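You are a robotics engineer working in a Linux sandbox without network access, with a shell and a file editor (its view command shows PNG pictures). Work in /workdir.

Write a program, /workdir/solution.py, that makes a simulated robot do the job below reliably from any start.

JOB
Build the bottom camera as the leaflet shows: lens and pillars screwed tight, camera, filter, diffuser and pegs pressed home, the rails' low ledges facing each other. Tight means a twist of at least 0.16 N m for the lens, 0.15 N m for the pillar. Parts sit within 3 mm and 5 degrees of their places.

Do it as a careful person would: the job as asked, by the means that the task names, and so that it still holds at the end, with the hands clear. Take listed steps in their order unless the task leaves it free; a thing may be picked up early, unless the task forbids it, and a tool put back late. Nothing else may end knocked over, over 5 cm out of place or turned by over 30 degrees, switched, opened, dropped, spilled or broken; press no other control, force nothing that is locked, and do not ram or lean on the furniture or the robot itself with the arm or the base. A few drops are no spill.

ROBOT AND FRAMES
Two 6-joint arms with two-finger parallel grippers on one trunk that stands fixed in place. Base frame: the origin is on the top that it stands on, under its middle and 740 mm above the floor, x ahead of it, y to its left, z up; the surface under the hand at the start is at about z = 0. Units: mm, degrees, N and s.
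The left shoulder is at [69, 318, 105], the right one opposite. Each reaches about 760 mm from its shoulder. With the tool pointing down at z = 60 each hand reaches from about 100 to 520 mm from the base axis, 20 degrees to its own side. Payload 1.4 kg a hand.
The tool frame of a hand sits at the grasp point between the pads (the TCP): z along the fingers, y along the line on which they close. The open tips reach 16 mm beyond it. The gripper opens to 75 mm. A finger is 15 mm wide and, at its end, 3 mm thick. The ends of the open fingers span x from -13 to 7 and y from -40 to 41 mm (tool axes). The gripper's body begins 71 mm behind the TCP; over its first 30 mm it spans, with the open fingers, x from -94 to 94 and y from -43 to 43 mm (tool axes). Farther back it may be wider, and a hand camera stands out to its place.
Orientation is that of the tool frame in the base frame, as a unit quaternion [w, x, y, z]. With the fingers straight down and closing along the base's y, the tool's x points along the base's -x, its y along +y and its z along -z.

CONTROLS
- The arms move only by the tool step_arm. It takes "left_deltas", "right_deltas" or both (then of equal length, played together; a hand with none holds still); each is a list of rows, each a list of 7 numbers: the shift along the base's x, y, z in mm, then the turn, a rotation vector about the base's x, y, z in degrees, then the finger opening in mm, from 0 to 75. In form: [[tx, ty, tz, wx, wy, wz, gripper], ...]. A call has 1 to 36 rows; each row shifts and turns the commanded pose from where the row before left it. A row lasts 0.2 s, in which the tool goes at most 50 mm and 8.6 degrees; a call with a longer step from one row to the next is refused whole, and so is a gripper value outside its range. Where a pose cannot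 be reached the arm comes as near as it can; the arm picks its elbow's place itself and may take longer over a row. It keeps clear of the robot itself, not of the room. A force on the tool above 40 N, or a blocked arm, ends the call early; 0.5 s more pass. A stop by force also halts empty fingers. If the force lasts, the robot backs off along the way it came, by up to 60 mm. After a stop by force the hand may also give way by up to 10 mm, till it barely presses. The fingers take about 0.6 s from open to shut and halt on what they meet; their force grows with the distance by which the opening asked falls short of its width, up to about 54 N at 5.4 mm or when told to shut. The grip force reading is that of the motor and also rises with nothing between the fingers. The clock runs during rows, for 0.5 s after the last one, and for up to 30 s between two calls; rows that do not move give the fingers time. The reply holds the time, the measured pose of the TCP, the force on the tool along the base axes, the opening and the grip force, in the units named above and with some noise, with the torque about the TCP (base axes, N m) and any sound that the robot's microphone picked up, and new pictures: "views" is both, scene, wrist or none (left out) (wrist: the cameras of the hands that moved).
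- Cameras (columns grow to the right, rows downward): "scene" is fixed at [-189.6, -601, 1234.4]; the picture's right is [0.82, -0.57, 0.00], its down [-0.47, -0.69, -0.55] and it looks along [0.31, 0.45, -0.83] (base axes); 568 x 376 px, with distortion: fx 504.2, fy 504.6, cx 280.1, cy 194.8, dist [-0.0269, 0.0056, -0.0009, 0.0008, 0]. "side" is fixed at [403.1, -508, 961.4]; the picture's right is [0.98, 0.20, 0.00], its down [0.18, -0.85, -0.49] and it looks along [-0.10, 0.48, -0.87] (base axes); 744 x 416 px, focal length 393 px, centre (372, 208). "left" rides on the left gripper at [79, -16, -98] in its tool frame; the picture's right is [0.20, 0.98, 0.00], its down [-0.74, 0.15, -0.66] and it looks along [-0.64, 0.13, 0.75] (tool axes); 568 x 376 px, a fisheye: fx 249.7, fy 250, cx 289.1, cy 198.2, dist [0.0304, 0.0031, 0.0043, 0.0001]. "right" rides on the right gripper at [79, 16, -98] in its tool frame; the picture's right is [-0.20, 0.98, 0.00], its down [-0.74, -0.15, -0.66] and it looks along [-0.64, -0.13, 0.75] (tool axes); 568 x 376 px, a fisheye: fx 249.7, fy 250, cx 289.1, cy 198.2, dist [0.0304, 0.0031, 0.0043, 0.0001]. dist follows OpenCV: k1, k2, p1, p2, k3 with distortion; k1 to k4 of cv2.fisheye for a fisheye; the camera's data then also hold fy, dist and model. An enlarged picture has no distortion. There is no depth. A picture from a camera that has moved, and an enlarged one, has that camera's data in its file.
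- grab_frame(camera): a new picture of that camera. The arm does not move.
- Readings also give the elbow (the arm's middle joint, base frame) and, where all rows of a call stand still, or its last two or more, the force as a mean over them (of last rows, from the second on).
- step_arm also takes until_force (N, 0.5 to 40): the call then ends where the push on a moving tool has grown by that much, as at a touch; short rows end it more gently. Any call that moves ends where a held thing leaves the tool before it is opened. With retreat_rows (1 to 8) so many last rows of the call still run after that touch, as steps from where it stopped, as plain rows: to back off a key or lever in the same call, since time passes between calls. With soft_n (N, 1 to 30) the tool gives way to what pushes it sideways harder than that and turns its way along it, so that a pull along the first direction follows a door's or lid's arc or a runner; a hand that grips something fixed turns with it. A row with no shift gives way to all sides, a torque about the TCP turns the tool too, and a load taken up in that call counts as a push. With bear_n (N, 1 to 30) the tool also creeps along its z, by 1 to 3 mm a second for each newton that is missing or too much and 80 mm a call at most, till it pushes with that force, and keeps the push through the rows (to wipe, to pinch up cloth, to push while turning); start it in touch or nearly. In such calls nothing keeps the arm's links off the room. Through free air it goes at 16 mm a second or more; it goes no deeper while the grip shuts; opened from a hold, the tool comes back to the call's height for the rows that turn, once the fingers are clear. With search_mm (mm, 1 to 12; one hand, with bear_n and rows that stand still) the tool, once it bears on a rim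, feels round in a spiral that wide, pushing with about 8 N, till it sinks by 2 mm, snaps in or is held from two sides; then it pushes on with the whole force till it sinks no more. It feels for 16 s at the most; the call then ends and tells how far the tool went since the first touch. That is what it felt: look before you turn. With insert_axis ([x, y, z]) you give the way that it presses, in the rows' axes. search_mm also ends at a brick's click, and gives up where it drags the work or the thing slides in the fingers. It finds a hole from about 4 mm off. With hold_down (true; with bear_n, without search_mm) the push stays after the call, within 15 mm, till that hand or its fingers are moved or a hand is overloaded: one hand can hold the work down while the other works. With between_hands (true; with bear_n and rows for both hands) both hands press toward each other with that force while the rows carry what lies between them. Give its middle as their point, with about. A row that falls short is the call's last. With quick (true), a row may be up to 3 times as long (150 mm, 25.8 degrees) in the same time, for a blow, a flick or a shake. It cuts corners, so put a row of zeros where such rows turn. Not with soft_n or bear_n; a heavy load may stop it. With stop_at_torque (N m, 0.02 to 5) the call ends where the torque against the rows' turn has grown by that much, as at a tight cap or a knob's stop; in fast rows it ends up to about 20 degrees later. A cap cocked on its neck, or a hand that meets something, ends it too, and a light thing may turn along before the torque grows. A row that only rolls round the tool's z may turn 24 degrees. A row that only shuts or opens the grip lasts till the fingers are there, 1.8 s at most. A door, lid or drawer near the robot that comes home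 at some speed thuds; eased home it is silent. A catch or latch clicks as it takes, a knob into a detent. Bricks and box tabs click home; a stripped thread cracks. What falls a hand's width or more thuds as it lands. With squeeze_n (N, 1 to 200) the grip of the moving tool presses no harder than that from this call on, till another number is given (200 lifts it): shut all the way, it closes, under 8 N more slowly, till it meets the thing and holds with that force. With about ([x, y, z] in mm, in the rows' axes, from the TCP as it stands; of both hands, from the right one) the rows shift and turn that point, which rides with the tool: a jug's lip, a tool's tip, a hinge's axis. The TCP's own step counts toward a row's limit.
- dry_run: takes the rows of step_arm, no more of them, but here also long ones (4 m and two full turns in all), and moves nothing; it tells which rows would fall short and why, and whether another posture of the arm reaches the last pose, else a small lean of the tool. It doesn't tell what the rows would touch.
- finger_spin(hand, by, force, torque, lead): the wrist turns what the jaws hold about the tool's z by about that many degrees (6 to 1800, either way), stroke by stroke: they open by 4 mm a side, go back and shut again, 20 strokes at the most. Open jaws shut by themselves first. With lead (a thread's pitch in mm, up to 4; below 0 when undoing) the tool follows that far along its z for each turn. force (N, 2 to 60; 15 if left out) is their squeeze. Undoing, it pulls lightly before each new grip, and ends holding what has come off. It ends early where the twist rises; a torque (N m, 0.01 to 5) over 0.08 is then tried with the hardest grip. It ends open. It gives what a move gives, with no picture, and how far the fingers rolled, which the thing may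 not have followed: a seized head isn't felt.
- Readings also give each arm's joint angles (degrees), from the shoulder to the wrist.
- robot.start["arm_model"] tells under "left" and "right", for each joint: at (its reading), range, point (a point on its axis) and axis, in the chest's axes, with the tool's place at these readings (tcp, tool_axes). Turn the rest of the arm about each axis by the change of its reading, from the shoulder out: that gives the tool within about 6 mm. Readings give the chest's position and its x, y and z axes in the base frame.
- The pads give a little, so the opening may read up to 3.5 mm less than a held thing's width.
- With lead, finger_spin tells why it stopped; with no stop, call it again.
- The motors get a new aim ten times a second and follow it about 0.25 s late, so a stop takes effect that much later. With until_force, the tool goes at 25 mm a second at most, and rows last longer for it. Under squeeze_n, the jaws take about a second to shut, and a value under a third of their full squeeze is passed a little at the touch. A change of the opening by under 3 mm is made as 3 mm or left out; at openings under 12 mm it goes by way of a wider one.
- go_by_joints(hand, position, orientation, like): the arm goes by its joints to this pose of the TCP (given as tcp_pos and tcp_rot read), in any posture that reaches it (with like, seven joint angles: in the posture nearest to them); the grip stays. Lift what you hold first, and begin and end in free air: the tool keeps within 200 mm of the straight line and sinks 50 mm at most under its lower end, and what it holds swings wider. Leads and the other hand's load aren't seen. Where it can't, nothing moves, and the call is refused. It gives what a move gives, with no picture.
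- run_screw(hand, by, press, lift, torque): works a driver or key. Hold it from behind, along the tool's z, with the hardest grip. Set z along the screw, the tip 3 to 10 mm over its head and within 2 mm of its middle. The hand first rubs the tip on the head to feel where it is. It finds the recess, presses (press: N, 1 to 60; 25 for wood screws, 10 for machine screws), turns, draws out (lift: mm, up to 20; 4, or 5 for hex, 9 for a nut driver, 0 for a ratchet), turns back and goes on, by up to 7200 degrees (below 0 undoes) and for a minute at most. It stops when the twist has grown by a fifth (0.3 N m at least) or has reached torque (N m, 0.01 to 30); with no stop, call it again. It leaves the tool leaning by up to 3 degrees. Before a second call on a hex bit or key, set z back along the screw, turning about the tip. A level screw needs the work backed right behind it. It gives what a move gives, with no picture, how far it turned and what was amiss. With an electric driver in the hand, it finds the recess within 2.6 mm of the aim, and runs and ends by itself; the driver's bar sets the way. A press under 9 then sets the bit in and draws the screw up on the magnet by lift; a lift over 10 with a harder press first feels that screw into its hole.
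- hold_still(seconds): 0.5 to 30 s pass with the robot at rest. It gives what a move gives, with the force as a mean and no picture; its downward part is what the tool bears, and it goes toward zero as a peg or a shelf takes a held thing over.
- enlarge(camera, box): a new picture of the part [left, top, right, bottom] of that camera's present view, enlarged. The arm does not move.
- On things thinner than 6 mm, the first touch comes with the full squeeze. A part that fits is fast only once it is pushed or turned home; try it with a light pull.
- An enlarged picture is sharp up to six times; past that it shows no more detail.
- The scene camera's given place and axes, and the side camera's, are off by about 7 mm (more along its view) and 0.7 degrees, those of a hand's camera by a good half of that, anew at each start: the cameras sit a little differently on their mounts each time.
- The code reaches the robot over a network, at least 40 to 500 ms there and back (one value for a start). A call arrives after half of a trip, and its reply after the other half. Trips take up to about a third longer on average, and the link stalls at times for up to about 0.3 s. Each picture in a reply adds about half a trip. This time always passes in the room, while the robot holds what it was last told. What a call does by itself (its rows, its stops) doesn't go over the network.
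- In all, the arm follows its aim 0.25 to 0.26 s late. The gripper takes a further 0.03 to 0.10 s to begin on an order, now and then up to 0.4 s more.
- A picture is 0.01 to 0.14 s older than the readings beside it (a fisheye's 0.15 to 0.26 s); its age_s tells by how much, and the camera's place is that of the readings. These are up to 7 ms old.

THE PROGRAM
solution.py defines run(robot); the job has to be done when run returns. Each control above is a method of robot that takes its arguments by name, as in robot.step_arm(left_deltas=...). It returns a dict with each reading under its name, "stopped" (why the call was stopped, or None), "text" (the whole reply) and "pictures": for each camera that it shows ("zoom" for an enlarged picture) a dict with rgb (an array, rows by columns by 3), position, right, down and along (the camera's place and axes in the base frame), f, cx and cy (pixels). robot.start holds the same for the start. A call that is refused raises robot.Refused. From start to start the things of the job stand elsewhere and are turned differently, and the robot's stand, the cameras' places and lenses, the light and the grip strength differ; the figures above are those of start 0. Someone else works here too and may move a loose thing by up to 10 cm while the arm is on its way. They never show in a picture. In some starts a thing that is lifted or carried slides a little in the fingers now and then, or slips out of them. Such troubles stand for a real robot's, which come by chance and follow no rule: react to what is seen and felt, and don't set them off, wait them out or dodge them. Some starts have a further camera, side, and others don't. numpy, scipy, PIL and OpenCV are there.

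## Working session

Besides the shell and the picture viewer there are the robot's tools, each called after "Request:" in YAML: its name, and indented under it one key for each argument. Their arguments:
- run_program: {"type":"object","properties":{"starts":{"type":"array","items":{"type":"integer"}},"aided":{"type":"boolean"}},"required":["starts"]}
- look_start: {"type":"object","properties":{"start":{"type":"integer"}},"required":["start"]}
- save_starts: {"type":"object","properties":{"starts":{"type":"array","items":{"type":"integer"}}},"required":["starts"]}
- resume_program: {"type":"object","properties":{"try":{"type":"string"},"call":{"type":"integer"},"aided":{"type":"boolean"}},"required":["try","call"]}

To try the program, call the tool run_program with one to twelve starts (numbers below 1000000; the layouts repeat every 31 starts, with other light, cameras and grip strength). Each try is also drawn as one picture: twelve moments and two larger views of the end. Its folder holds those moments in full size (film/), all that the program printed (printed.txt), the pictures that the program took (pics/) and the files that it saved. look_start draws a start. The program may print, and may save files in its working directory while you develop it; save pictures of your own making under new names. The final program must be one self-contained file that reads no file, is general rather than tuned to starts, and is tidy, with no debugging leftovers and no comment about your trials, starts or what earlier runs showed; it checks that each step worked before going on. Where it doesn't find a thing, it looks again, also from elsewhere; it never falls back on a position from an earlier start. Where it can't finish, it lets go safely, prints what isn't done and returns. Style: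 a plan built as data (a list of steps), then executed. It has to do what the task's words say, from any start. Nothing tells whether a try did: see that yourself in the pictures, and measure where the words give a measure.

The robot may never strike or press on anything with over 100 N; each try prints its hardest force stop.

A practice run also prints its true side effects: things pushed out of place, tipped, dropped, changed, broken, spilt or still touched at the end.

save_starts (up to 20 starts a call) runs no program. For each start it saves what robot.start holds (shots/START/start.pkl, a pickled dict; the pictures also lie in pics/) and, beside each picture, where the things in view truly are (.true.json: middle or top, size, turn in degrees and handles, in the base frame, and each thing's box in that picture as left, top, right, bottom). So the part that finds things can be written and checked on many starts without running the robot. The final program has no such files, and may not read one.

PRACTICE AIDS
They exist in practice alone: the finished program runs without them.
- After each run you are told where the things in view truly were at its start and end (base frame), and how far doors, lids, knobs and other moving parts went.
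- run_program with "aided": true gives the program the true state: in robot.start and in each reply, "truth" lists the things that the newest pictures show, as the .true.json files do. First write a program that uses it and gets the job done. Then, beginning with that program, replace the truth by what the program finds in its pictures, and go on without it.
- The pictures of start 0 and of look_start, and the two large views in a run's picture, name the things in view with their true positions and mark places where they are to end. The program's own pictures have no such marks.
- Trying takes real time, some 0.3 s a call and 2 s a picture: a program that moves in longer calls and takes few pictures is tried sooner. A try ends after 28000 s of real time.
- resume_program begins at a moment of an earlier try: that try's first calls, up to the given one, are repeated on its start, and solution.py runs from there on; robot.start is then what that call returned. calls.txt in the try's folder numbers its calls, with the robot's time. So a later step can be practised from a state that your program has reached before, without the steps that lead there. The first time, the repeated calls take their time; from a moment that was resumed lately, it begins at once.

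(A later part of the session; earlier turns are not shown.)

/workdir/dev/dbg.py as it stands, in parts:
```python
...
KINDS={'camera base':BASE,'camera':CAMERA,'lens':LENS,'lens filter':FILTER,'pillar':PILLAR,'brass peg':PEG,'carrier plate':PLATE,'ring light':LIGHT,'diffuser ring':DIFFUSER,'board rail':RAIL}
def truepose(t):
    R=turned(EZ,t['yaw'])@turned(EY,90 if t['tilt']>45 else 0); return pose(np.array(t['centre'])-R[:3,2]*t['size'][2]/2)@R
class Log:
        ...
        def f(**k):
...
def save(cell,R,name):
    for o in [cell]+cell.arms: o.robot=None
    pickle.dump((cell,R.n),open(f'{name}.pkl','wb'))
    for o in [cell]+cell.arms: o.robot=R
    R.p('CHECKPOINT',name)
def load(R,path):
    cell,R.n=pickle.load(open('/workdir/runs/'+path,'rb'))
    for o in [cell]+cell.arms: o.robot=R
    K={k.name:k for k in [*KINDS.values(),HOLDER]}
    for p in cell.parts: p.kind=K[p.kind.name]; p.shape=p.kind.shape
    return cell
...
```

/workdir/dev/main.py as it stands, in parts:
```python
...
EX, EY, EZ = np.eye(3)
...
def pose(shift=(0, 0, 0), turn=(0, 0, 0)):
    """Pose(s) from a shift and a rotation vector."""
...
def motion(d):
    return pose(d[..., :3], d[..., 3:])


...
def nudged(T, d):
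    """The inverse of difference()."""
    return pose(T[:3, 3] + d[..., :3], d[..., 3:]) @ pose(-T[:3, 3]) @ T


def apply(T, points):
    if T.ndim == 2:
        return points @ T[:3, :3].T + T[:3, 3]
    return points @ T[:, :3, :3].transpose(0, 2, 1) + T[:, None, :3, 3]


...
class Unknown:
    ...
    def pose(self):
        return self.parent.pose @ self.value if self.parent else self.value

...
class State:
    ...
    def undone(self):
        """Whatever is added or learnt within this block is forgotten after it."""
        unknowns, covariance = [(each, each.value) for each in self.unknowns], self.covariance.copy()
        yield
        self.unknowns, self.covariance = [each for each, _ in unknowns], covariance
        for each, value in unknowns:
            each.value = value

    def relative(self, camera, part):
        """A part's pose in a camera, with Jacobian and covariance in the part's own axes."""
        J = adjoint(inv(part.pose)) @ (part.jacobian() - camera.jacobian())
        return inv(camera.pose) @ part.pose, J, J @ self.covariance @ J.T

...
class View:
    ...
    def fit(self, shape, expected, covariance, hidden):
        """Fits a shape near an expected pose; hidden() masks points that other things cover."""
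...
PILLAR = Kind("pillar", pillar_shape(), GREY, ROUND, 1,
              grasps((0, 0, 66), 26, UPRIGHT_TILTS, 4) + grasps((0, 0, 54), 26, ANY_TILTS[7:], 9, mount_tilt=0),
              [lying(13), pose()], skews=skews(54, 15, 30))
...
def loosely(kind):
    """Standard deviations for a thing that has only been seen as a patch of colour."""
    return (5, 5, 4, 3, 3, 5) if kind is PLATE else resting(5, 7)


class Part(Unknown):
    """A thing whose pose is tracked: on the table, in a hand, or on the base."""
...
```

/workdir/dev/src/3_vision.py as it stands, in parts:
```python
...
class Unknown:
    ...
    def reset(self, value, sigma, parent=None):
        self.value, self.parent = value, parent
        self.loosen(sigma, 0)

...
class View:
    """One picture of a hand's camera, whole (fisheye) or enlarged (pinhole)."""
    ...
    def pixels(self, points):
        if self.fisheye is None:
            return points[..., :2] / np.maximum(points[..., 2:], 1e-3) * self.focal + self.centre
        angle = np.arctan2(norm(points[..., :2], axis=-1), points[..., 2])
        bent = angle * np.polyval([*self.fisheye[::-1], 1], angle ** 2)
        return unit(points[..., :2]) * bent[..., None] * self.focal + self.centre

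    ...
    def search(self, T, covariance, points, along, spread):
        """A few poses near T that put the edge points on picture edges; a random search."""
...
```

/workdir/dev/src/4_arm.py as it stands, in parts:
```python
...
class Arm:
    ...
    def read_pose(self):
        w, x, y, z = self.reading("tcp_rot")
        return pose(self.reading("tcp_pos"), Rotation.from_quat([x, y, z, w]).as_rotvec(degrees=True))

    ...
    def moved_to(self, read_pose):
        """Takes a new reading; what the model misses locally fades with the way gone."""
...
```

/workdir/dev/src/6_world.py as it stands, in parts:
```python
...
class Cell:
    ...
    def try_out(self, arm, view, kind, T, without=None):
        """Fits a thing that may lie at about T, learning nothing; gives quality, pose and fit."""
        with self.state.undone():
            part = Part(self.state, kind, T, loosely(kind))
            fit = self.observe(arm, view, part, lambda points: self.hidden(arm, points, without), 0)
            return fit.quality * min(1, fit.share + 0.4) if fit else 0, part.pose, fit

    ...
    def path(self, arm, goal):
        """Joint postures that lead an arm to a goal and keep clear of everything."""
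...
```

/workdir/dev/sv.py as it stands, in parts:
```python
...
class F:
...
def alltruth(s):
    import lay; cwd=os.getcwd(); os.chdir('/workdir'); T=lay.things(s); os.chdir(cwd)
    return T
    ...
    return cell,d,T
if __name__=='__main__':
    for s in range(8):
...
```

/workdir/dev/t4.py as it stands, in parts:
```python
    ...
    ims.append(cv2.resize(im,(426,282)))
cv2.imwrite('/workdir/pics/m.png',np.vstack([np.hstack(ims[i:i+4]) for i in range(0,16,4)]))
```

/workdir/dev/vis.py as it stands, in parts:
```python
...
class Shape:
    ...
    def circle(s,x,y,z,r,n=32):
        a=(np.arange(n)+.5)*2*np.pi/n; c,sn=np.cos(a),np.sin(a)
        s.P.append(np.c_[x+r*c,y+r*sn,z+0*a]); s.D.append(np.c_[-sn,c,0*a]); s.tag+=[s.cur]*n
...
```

```bash
cd /workdir/runs; grep -h CONFIRM 031_*/log.txt 030_*/log.txt | sed 's/^\[\([0-9]*\) [0-9]*\] *CONFIRM/\1/' | sed 's/\[ *\([-0-9]*\)\.[0-9]* *\([-0-9]*\)\.[0-9]* *[-0-9.]* *\]/(\1,\2)/' | grep -E "pillar|lens|rail|peg " | sort -k2,2 -s | awk '{printf "%s; ", $0}' | fold -w 4000; echo; grep -B3 -A3 "left the tool" 031_start[13]/texts.txt | cut -c1-200; head -12 031_start3/calls.txt; ls 031_start3/pics | head -8
```

```text
109 lens (518,610) 0.54 [0.6  0.29] 21.3; 91 lens (188,460) 0.54 [0.73 0.5 ] 14.7; 97 lens (280,177) 0.57 [0.27 0.76] -60.9; 91 lens (527,610) 0.56 [0.63 0.32]; 96 lens (1,-168) 0.54 [0.47 0.8 ]; 109 lens (94,-3) 0.55 [0.64 0.47]; 106 lens (587,71) 0.61 [0.64 0.37]; 93 peg holder (433,457) 0.76 [0.91] 0.0; 2635 peg (426,143) 0.5 [0.58 0.22] 2.3; 2637 peg (426,143) 0.5 [0.62 0.58] 4.7; 2639 peg (426,143) 0.5 [0.65 0.6 ] 7.4; 75 peg holder (413,376) 0.82 [0.92] 0.0; 77 peg holder (393,159) 0.94 [0.9] 0.0; 75 peg holder (433,455) 0.76 [0.88]; 79 peg holder (209,125) 0.72 [0.84]; 90 peg holder (457,34) 0.86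 [0.86]; 89 peg holder (387,-66) 0.88 [0.87]; 111 pillar (346,231) 0.5 [0.82 0.46] 28.4; 113 pillar (229,322) 0.55 [0.6  0.64] -5.0; 115 pillar (229,322) 0.55 [0.61 0.73] -12.9; 117 pillar (297,473) 0.63 [0.52 0.7 ] -20.5; 119 pillar (100,482) 0.45 [0.72 0.62] 5.4; 121 pillar (100,482) 0.45 [0.57 0.57] 15.2; 93 pillar (380,119) 0.6 [0.3  0.34] 3.5; 95 pillar (283,316) 0.67 [0.49 0.58] 4.6; 97 pillar (283,316) 0.67 [0.46 0.35] 12.0; 99 pillar (373,99) 0.45 [0.59 0.49] 8.6; 101 pillar (583,445) 0.52 [0.53 0.78] -6.9; 103 pillar (583,445) 0.52 [0.75 0.65] -3.7; 107 pillar (583,445) 0.52 [0.58 0.46] 6.0; 109 pillar (583,445) 0.52 [0.79 0.75] 7.9; 111 pillar (261,482) 0.52 [0.24 0.67] -7.3; 875 pillar (552,370) 0.17 [0.33] 0.0; 907 pillar (556,358) 0.58 [0.26 0.29] 2.7; 909 pillar (537,386) 0.34 [0.19 0.29] -5.5; 912 pillar (269,-163) 0.29 [0.26 0.29] -2.5; 940 pillar (-81,-372) 0.32 [0.29 0.29] -1.8; 943 pillar (270,-205) 0.22 [0.53 0.64] -6.8; 945 pillar (270,-205) 0.22 [0.43 0.61] -12.7; 956 pillar (553,-96) 0.25 [0.22] 0.0; 958 pillar (520,-94) 0.19 [0.09] 0.0; 963 pillar (284,-79) 0.31 [0.32 0.25] 6.6; 965 pillar (227,-169) 0.17 [0.11] 0.0; 967 pillar (523,-100) 0.16 [0.19] 0.0; 998 pillar (277,-161) 0.32 [0.38 0.33] 4.1; 1000 pillar (257,-184) 0.32 [0.31 0.34] -4.0; 1002 pillar (244,-96) 0.29 [0.17] 0.0; 1030 pillar (265,-201) 0.25 [0.56 0.59] -1.3; 1032 pillar (265,-201) 0.25 [0.33 0.29] 1.5; 1034 pillar (265,-201) 0.25 [0.57 0.6 ] 0.6; 1036 pillar (265,-201) 0.25 [0.46 0.58] -7.7; 1066 pillar (293,-82) 0.26 [0.27 0.27] -4.1; 1095 pillar (278,-81) 0.19 [0.16 0.18] 7.7; 101 pillar (173,315) 0.62 [0.44 0.38] 7.9; 105 pillar (173,315) 0.62 [0.69 0.58] 18.0; 108 pillar (244,78) 0.47 [0.78 0.69] -1.5; 110 pillar (244,78) 0.47 [0.65 0.72] -8.4; 112 pillar (607,277) 0.57 [0.57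 0.21] 11.4; 114 pillar (291,251) 0.46 [0.61 0.72] -7.9; 1541 pillar (220,-100) 0.38 [0.26 0.69] -12.6; 1581 pillar (321,-461) 0.66 [0.81 0.62] 9.8; 93 pillar (348,221) 0.63 [0.72 0.54]; 95 pillar (229,325) 0.61 [0.7  0.76]; 97 pillar (229,325) 0.61 [0.61 0.63]; 101 pillar (229,325) 0.61 [0.67 0.67]; 103 pillar (297,472) 0.56 [0.64 0.63]; 105 pillar (297,472) 0.56 [0.53 0.59]; 107 pillar (297,472) 0.56 [0.66 0.61]; 109 pillar (99,482) 0.46 [0.7  0.72]; 111 pillar (99,482) 0.46 [0.75 0.68]; 113 pillar (99,482) 0.46 [0.66 0.55]; 98 pillar (203,-110) 0.53 [0.75 0.71]; 100 pillar (203,-110) 0.53 [0.75 0.65]; 104 pillar (93,69) 0.47 [0.74 0.29]; 106 pillar (238,219) 0.45 [0.61 0.48]; 108 pillar (268,147) 0.39 [0.7  0.76]; 110 pillar (268,147) 0.39 [0.69 0.63]; 112 pillar (268,147) 0.39 [0.43 0.66]; 111 pillar (273,-35) 0.59 [0.41 0.24]; 113 pillar (273,-35) 0.59 [0.64 0.43]; 115 pillar (421,-119) 0.5 [0.83 0.32]; 118 pillar (372,80) 0.49 [0.25 0.26]; 120 pillar (575,41) 0.45 [0.58 0.78]; 122 pillar (379,58) 0.4 [0.73 0.63]; 108 pillar (383,147) 0.65 [0.67 0.61]; 110 pillar (383,147) 0.65 [0.79 0.65]; 112 pillar (472,229) 0.65 [0.61 0.58]; 114 pillar (472,229) 0.65 [0.76 0.66]; 117 pillar (114,-25) 0.65 [0.22 0.68]; 120 pillar (128,120) 0.53 [0.8  0.68]; 101 rail (400,45) 0.57 [0.91 0.59] 56.3; 103 rail (440,192) 0.55 [0.89 0.62] 33.0; 83 rail (451,64) 0.56 [0.86 0.72] 37.5; 85 rail (501,126) 0.58 [0.89 0.65] 42.2; 86 rail (220,-275) 0.67 [0.99 0.65] 59.7; 89 rail (494,11) 0.56 [0.84 0.59] 53.5; 83 rail (400,40) 0.67 [0.81 0.37]; 85 rail (441,191) 0.6 [0.94 0.6 ]; 88 
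rail (291,-359) 0.73 [0.94 0.65]; 90 rail (529,-112) 0.47 [0.94 0.58]; 99 rail (410,-360) 0.6 [0.72 0.57]; 101 rail (479,-166) 0.59 [0.81 0.62]; 97 rail (482,-180) 0.6 [0.93 0.67]; 99 rail (472,-372) 0.62 [0.97 0.45]; 
031_start1/texts.txt-1894 step_arm {'left_deltas': (3, [0.0, 0.0, 0.0, -0.0, -0.0, 0.0]), 'squeeze_n': 200} [] ('l', [-36.4, 11.1, 0.0, 127.5, 63.3, 74.5, 37.6], [1.6, 2.4, 0.1], [-0.07, 0.04, 0.02], 
031_start1/texts.txt-1895 step_arm {'left_deltas': (6, [2.5, 0.0, 33.1, -0.6, -0.1, 0.0])} [] ('l', [-36.3, 8.3, 0.0, 124.1, 69.1, 74.6, 37.4], [-0.3, 0.4, -3.2], [0.02, -0.08, 0.06], 25.0)
031_start1/texts.txt-1896 enlarge {'camera': 'left'} []
031_start1/texts.txt:1897 step_arm {'left_deltas': (28, [147.8, -60.8, 27.2, 73.2, -61.9, -50.8])} ['heard: thud', 'stopped in row 26 (left hand): the held thing left the tool; the commanded pose is n
031_start1/texts.txt-1898 step_arm {'left_deltas': (3, [0.0, 0.0, 0.0, -0.0, -0.0, 0.0]), 'squeeze_n': 200} [] ('l', [8.1, -27.2, 0.0, 154.8, -12.0, 102.8, 9.1], [0.1, 0.0, 0.8], [0.0, 0.0, 0.0], 0.0)
031_start1/texts.txt-1899 step_arm {'left_deltas': (6, [-20.2, -1.8, -34.5, 0.2, 7.4, -0.9])} [] ('l', [8.2, -26.1, 0.0, 156.3, -9.4, 102.7, 9.2], [0.8, 0.7, 1.9], [0.02, -0.08, 0.01], 0.0)
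031_start1/texts.txt-1900 step_arm {'left_deltas': (3, [0.0, 0.0, 0.0, 0.0, -0.0, 0.0]), 'squeeze_n': 200} [] ('l', [8.2, -26.1, 0.0, 156.3, -9.4, 102.6, 9.2], [0.9, 0.0, 1.6], [0.05, -0.1, 0.02], 38.
--
031_start3/texts.txt-381 step_arm {'left_deltas': (7, [-1.0, 0.1, 2.7, -0.4, -0.2, -0.0])} [] ('l', [72.5, 26.1, 0.0, 83.1, 68.1, 90.6, 23.9], [1.7, -4.9, 0.8], [0.02, 0.05, 0.05], 39.0)
031_start3/texts.txt-382 enlarge {'camera': 'left'} []
031_start3/texts.txt-383 step_arm {'left_deltas': (3, [0.0, 0.0, 0.0, -0.0, 0.0, 0.0]), 'squeeze_n': 200} [] ('l', [72.5, 25.9, 0.0, 83.3, 67.9, 90.6, 23.9], [2.7, -5.9, 1.1], [0.02, 0.05, -0.01], 25.
031_start3/texts.txt:384 step_arm {'left_deltas': (6, [-0.2, 0.1, 34.2, -0.5, -0.2, -0.2])} ['stopped in row 6 (left hand): the held thing left the tool; the commanded pose is now the measured one'] (
031_start3/texts.txt-385 step_arm {'left_deltas': (3, [0.0, 0.0, 0.0, -0.0, 0.0, 0.0]), 'squeeze_n': 200} [] ('l', [72.5, 25.5, 0.0, 77.9, 73.8, 90.8, 23.8], [0.3, -0.3, -0.4], [0.01, 0.02, 0.01], 7.0
031_start3/texts.txt-386 step_arm {'left_deltas': (1, [1.3, -1.2, 4.2, -0.6, -1.1, -0.6])} [] ('l', [72.6, 25.5, 0.0, 77.8, 73.8, 91.2, 23.8], [0.0, 0.9, 1.0], [-0.01, 0.05, -0.01], 7.0)
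031_start3/texts.txt-387 step_arm {'left_deltas': (3, [0.0, 0.0, 0.0, 0.0, 0.0, -0.0]), 'squeeze_n': 200} [] ('l', [72.6, 25.4, 0.0, 77.8, 73.8, 91.3, 23.8], [0.6, -0.1, -0.3], [0.0, 0.05, 0.03], 39.4
1 1.2 s go_by_joints
2 2.5 s step_arm
3 2.7 s enlarge
4 4.4 s step_arm
5 4.6 s enlarge
6 7.5 s step_arm
7 8.4 s go_by_joints
8 9.7 s step_arm
9 9.9 s enlarge
10 11.7 s step_arm
11 11.9 s enlarge
12 14.3 s step_arm
000_left.json
000_left.png
000_right.json
000_right.png
000_scene.json
000_scene.png
000_side.json
000_side.png
```

```bash
cd /workdir/dev; ls ../runs/031_start3/pics | wc -l; grep -cE "enlarge|grab" ../runs/031_start3/calls.txt; ls ../runs/031_start3/pics | sed -n 9,14p; cat ../runs/031_start3/pics/*1_zoom.json | head -30 | tr -d '\n ' | cut -c1-600; echo; ls ../runs/030_start*/*.pkl
```

```text
808
400
003_zoom.json
003_zoom.png
005_zoom.json
005_zoom.png
010_zoom.json
010_zoom.png
{"position":[349.2,7.4,205.1],"right":[0.6843,0.3752,0.6252],"down":[-0.2576,-0.6778,0.6886],"along":[0.6822,-0.6323,-0.3672],"f":1010.8,"cx":233.1,"cy":663.7,"age_s":0.202}{"position":[301.3,-322.3,234.7],"right":[-0.9724,-0.2332,-0.0126],"down":[-0.1569,0.6119,0.7753],"along":[-0.1731,0.7558,-0.6315],"f":933.3,"cx":253.0,"cy":642.4,"age_s":0.203}{"position":[160.9,-147.5,106.4],"right":[0.3839,0.9191,0.0896],"down":[0.2891,-0.2117,0.9336],"along":[0.8769,-0.3325,-0.347],"f":866.8,"cx":329.8,"cy":599.3,"age_s":0.186}{"position":[159.6,-148.2,107.4],"right":[0.3802,0.9204,0.0915],"down":[0.286

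../runs/030_start1/c0.pkl
../runs/030_start11/c0.pkl
../runs/030_start13/c0.pkl
../runs/030_start4/c0.pkl
```

```bash
cd /workdir/dev; cat > t8.py <<'E'
from sv import *
def pictures(run):
    calls=[int(l.split()[0]) for l in open(f'/workdir/runs/{run}/calls.txt') if re.search('enlarge|grab',l)]
    files=sorted((f for f in glob.glob(f'/workdir/runs/{run}/pics/*.png') if not os.path.basename(f).startswith('000')),key=lambda f:int(os.path.basename(f).split('_')[0]))
    side={int(l.split()[0]):('right' in l) for l in open(f'/workdir/runs/{run}/texts.txt') if re.search('^\d+ (enlarge|grab)',l)}
    return {c:(f,side.get(c)) for c,f in zip(calls,files)}
def getview(cell,f,side):
    d=json.load(open(f[:-3]+'json')); d['rgb']=cv2.imread(f)[:,:,::-1].copy(); v=View(d); a=cell.arms[side]; a.moved_to(v.read_pose@inv(a.read_camera)); return a,v
def cases(kind='pillar',runs=('031_start1','031_start3','031_start5','030_start1','030_start4','030_start11','030_start13')):
    for run in runs:
        P=pictures(run); s=int(run.split('start')[1]); T=[t for t in alltruth(s) if KINDS[t['name']].name==kind]
        for l in open(f'/workdir/runs/{run}/log.txt'):
            if 'CHECKPOINT' in l: break
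            m=re.match(r'\[(\d+) .*CONFIRM %s \[(.*?)\]'%kind,l)
            if m:
                mid=np.array(m[2].split(),float); t=min(T,key=lambda t:norm(mid-t['centre']))
                if norm(mid-t['centre'])>35: continue
                cell=load(F(),run+'/c0.pkl'); a,v=getview(cell,*P[int(m[1])]); a.reply={f'{a.side}_grip_width':40}
                p=min((p for p in cell.parts if p.kind.name==kind),key=lambda p:norm(p.middle-mid))
                yield run,int(m[1]),cell,a,v,p,truepose(t)
if __name__=='__main__':
    out=[]; ims=[]
    for run,n,cell,a,v,p,T in cases():
        best=max((cell.try_out(a,v,p.kind,nudged(T,RANDOM.normal(size=6)*(4,4,0,0,0,1)),p) for _ in range(14)),key=lambda r:r[0])
        out.append((run,n,best[0],best[1],best[2].pose)); p.reset(best[1],np.zeros(6)); 
        im=np.ascontiguousarray(v.rgb[:,:,::-1]); 
        for u,h in zip(v.pixels(best[2].points),best[2].hits): cv2.circle(im,tuple((u*16).astype(int)),24,(0,int(255*h),255-int(255*h)),-1,cv2.LINE_AA,4)
        im=cv2.resize(im,(240,240),interpolation=cv2.INTER_AREA); cv2.putText(im,f'{len(out)-1} q{best[0]:.2f}',(3,14),0,.5,(0,0,255),1); ims.append(im)
    pickle.dump(out,open('ref.pkl','wb')); ims+=[ims[0]*0]*(-len(ims)%8)
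    cv2.imwrite('/workdir/pics/m.png',np.vstack([np.hstack(ims[i:i+8]) for i in range(0,len(ims),8)]))
E
time python t8.py 2>&1 | tail -5
```

```text
/workdir/dev/t8.py:5: SyntaxWarning: invalid escape sequence '\d'
  side={int(l.split()[0]):('right' in l) for l in open(f'/workdir/runs/{run}/texts.txt') if re.search('^\d+ (enlarge|grab)',l)}
real	2m19.173s
user	2m16.728s
sys	0m2.116s
```

View /workdir/pics/m.png

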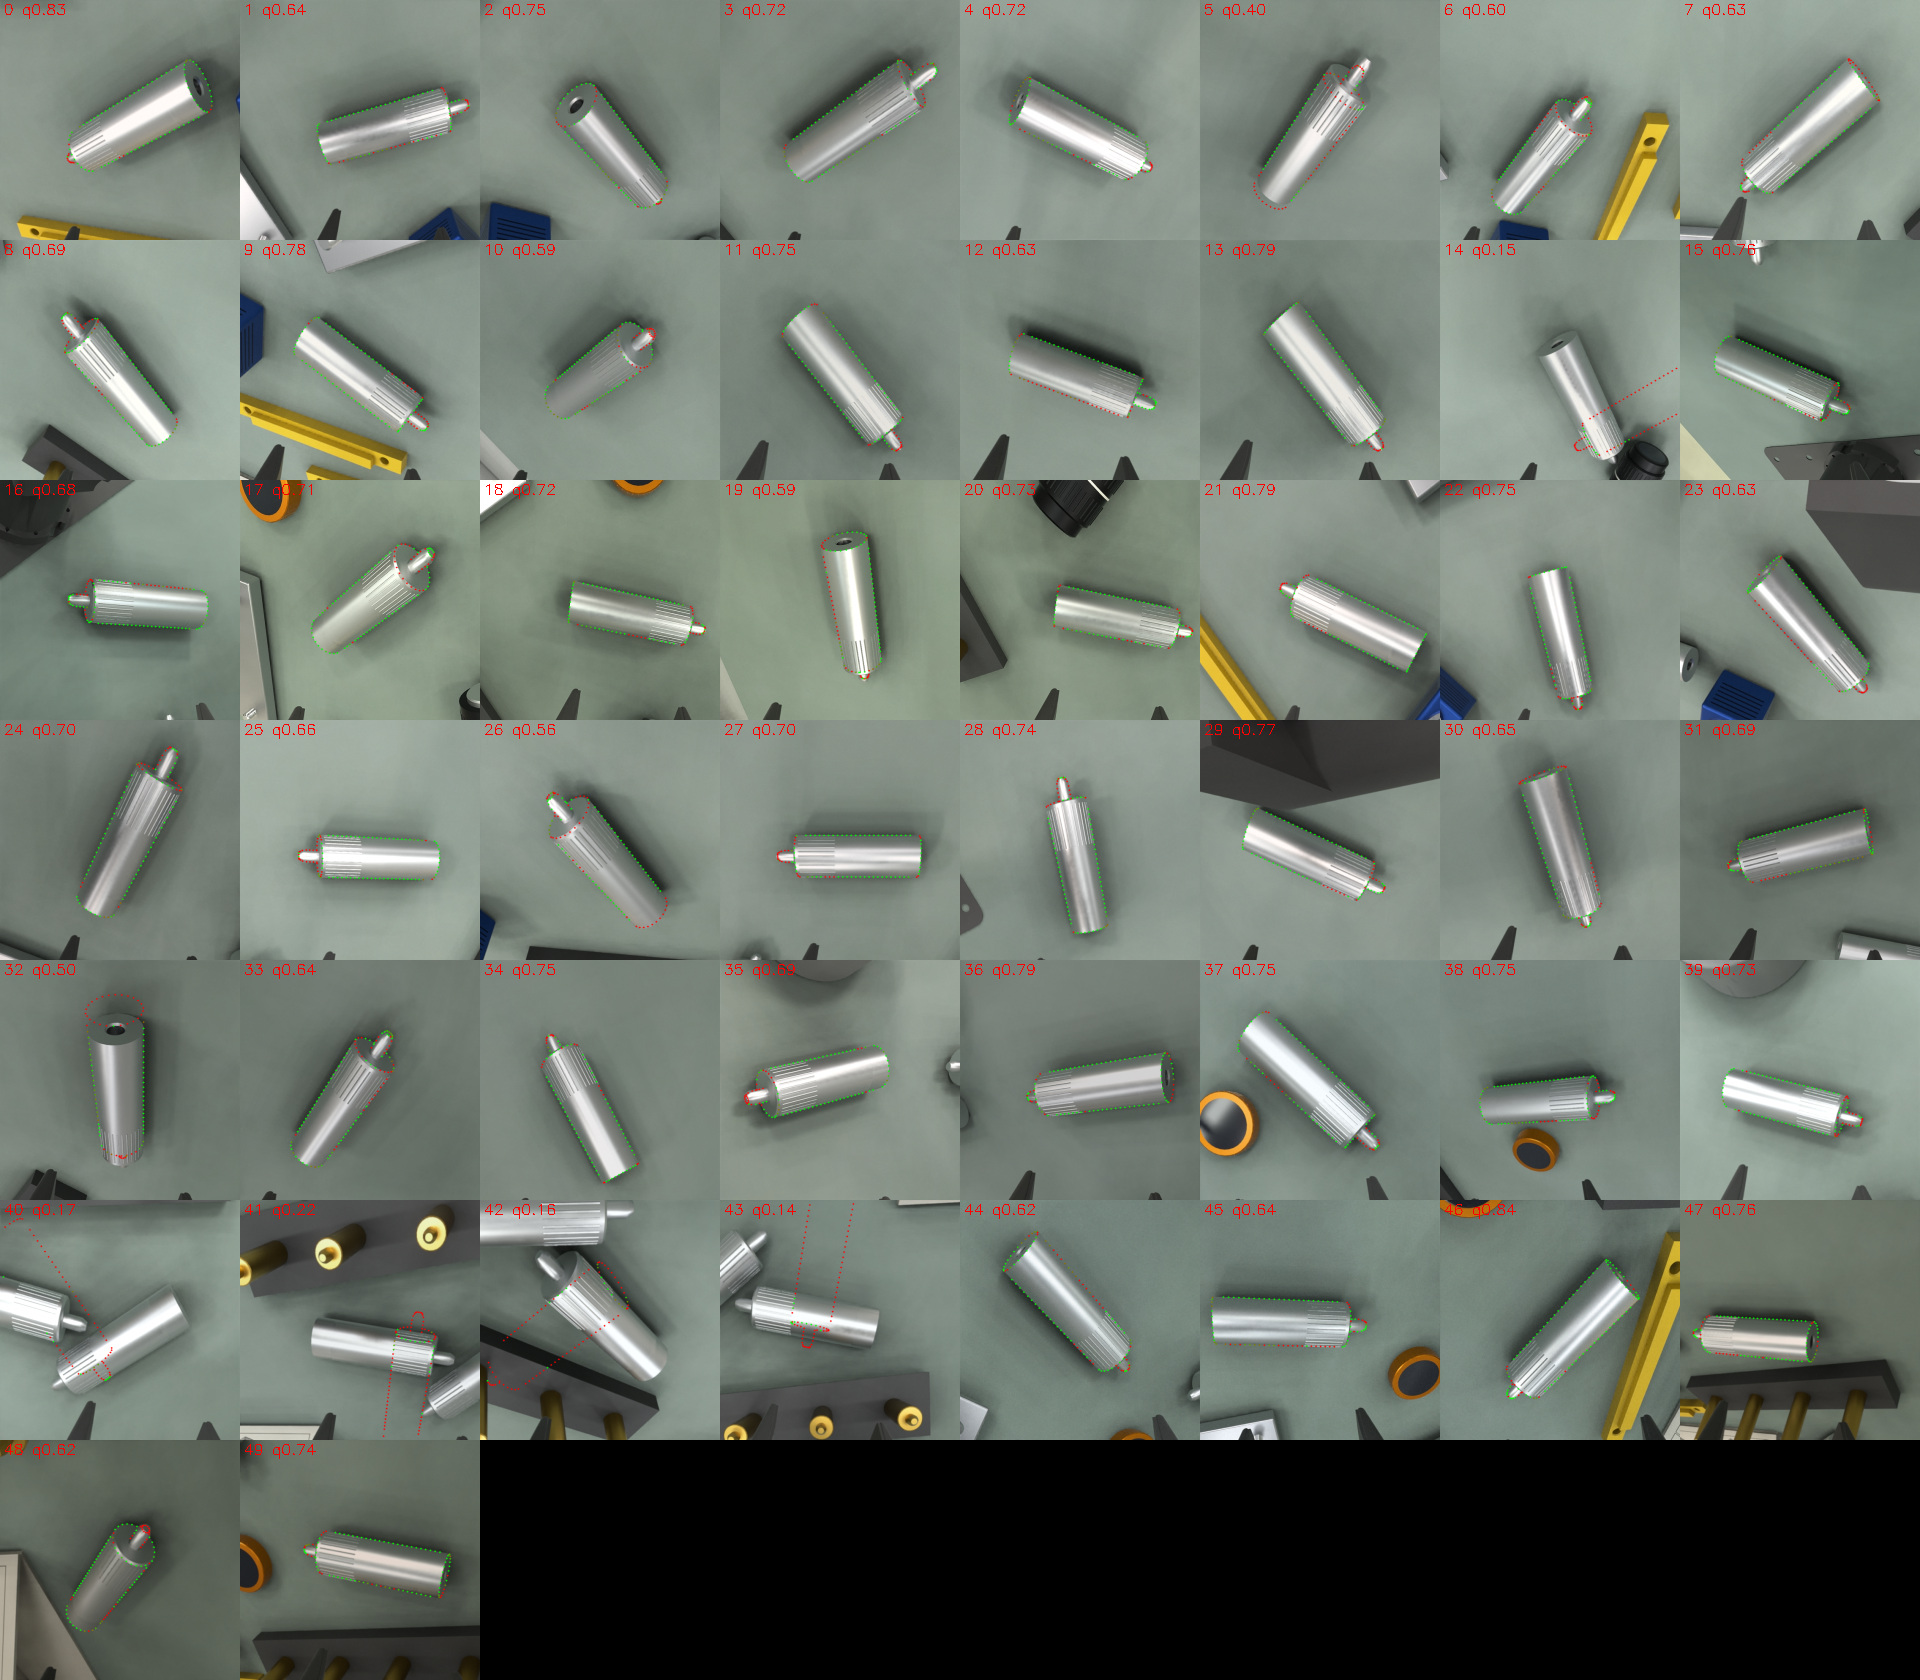

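```bash
cd /workdir/dev; cat > t9.py <<'E'
from t8 import *
import main,time
def build():
    ref=pickle.load(open('ref.pkl','rb')); out=[]
    for (run,n,cell,a,v,p,T),r in zip(cases(),ref):
        if r[2]<.3: continue
        with cell.state.undone():
            q=Part(cell.state,p.kind,r[3],loosely(p.kind)); E,J,C=cell.state.relative(a.camera_place,q)
        out.append((dict(rgb=v.rgb,f=v.focal[0],cx=v.centre[0],cy=v.centre[1],position=(0,0,0),right=EX,down=EY,along=EZ),E,C,a.camera_place.pose,r[3]))
    pickle.dump(out,open('cases.pkl','wb'))
if not os.path.exists('cases.pkl'): build()
CS=pickle.load(open('cases.pkl','rb'))
def trial(tag,n=5,shape=None):
    shape=shape or main.PILLAR.shape; rng=np.random.default_rng(1); t=time.process_time(); Q=[]; good=[]
    for d,E,C,cam,T in CS:
        v=View(d); fits=[]
        for k in range(n):
            mid=pose(apply(T,40*EZ)); P=mid@motion(rng.normal(size=6)*(4,4,0,0,0,5))@inv(mid)@T
            fits.append(v.fit(shape,inv(cam)@P,C,lambda p:np.zeros(len(p),bool)))
        b=max(fits,key=lambda f:f.quality); ends=np.array([(0,0,0),(0,0,80.)]); u=v.pixels(apply(b.pose,ends)); mm=norm(b.pose[:3,3])/v.focal[0]
        good.append([norm(v.pixels(apply(f.pose,ends))-u,axis=1).max()*mm<1.5 for f in fits]); Q.append([f.quality for f in fits])
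    Q=np.array(Q); print(tag,'agree %.2f'%np.mean(good),'meanq %.3f bestq %.3f minbest %.2f'%(Q.mean(),Q.max(1).mean(),Q.max(1).min()),'low %.2f'%(Q<.5).mean(),'%.2fs'%((time.process_time()-t)/Q.size),flush=True)
if __name__=='__main__':
    import inspect,textwrap
    def patch(obj,name,*pairs):
        src=SRC.setdefault(name,textwrap.dedent(inspect.getsource(getattr(obj,name))))
        for a,b in pairs: assert a in src,a; src=src.replace(a,b)
        ns={}; exec(src,main.__dict__,ns); setattr(obj,name,ns[name])
    SRC={}
    exec(sys.argv[1])
E
(python t9.py "
trial('base',4)
patch(View,'edge_maps',('- 1) / 6','- 0.7) / 2.5')); trial('sat',4)
" &
sleep 45; python t9.py "
patch(main,'contrast',('3 * ((','10 * ((')); trial('chroma10',4)
patch(View,'edge_maps',('- 1) / 6','- 1) / 3')); trial('chroma10 sat',4)
"; wait) 2>&1 | grep -v -i warn
```

```text
  side={int(l.split()[0]):('right' in l) for l in open(f'/workdir/runs/{run}/texts.txt') if re.search('^\d+ (enlarge|grab)',l)}
base agree 0.85 meanq 0.635 bestq 0.696 minbest 0.55 low 0.14 0.15s
  side={int(l.split()[0]):('right' in l) for l in open(f'/workdir/runs/{run}/texts.txt') if re.search('^\d+ (enlarge|grab)',l)}
sat agree 0.84 meanq 0.628 bestq 0.689 minbest 0.33 low 0.17 0.15s
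chroma10 agree 0.89 meanq 0.669 bestq 0.713 minbest 0.49 low 0.10 0.16s
chroma10 sat agree 0.91 meanq 0.669 bestq 0.716 minbest 0.30 low 0.10 0.15s
```

```bash
cd /workdir/dev; sed -i "s/re.search('^\\\\d/re.search(r'^\\\\d/" t8.py; cat > p1.txt <<'E'
def contrast2(g,w):
    grey=g.mean(-1,keepdims=True); return np.sqrt(grey[...,0]**2+w*((g-grey)**2).sum(-1))
main.contrast2=contrast2
def chroma(g):
    return np.sqrt(((g-g.mean(-1,keepdims=True))**2).sum(-1))
main.chroma=chroma
E
(python t9.py "
exec(open('p1.txt').read())
patch(View,'edge_maps',('contrast(dx * np.cos(a) + dy * np.sin(a))','contrast2(dx * np.cos(a) + dy * np.sin(a),25)')); trial('s25',4)
patch(View,'edge_maps',('contrast(dx * np.cos(a) + dy * np.sin(a))','contrast2(dx * np.cos(a) + dy * np.sin(a),60)')); trial('s60',4)
" &
python t9.py "
exec(open('p1.txt').read())
patch(View,'edge_maps',('contrast(dx * np.cos(a) + dy * np.sin(a))','contrast2(dx * np.cos(a) + dy * np.sin(a),25)'))
patch(View,'fit',('''    if spread > 2.5:''','''    for _ in range(3):
        if spread < 2.5 or _ and max(f.quality for f in fits if f) > 0.6: break''')); trial('s25 retry',4)
patch(View,'edge_maps'); trial('retry',4)
"; wait) 2>&1 | grep -v -i warn
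```

```text
s25 agree 0.96 meanq 0.671 bestq 0.698 minbest 0.54 low 0.05 0.12s
Traceback (most recent call last):
  File "/workdir/dev/t9.py", line 30, in <module>
    exec(sys.argv[1])
    ~~~~^^^^^^^^^^^^^
  File "<string>", line 4, in <module>
  File "/workdir/dev/t9.py", line 26, in patch
    src=SRC.setdefault(name,textwrap.dedent(inspect.getsource(getattr(obj,name))))
                                            ~~~~~~~~~~~~~~~~~^^^^^^^^^^^^^^^^^^^
OSError: could not get source code
s25 retry agree 0.99 meanq 0.685 bestq 0.703 minbest 0.55 low 0.01 0.19s
Traceback (most recent call last):
  File "/workdir/dev/t9.py", line 30, in <module>
    exec(sys.argv[1])
    ~~~~^^^^^^^^^^^^^
  File "<string>", line 6, in <module>
  File "/workdir/dev/t9.py", line 26, in patch
    src=SRC.setdefault(name,textwrap.dedent(inspect.getsource(getattr(obj,name))))
                                            ~~~~~~~~~~~~~~~~~^^^^^^^^^^^^^^^^^^^
OSError: could not get source code
```

```bash
cd /workdir/runs; grep -rh "out of reach" --include=*.txt . | cut -c1-420 | head -5; grep -rl "out of reach" --include=*.txt . | head -20
```

```text
[6 13]    TEXT step_arm left hand out of reach, approached as far as the arm can: row 5 (row 5: the arm would meet the robot's body; short by 5.0 mm and 1.0 degrees)
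[8 15]    TEXT step_arm left hand out of reach, approached as far as the arm can: row 1 (row 1: the arm would meet the robot's body; short by 6.0 mm and 1.0 degrees)
6 step_arm {'left_deltas': (8, [-59.4, 26.8, -131.4, 6.1, 14.9, 0.8])} ["left hand out of reach, approached as far as the arm can: row 5 (row 5: the arm would meet the robot's body; short by 5.0 mm and 1.0 degrees)"] ('l', [22.8, -39.8, 0.0, 134.5, 82.1, 90.3, 113.3], [1.4, -1.1, 1.6], [0.01, 0.04, 0.0], 75.0)
8 step_arm {'left_deltas': (6, [-13.5, 3.9, -26.2, 0.2, 2.6, -0.6])} ["left hand out of reach, approached as far as the arm can: row 1 (row 1: the arm would meet the robot's body; short by 6.0 mm and 1.0 degrees)"] ('l', [22.8, -39.8, 0.0, 134.5, 81.7, 90.2, 113.3], [0.4, -0.4, 0.0], [0.0, -0.04, 0.02], 75.0)
[902 1655] TROUBLE the place is out of reach
./033_start1/log.txt
./033_start1/texts.txt
./027_start0/log.txt
./027_start0/printed.txt
./004_start0/log.txt
./024_start0/log.txt
./024_start0/printed.txt
```

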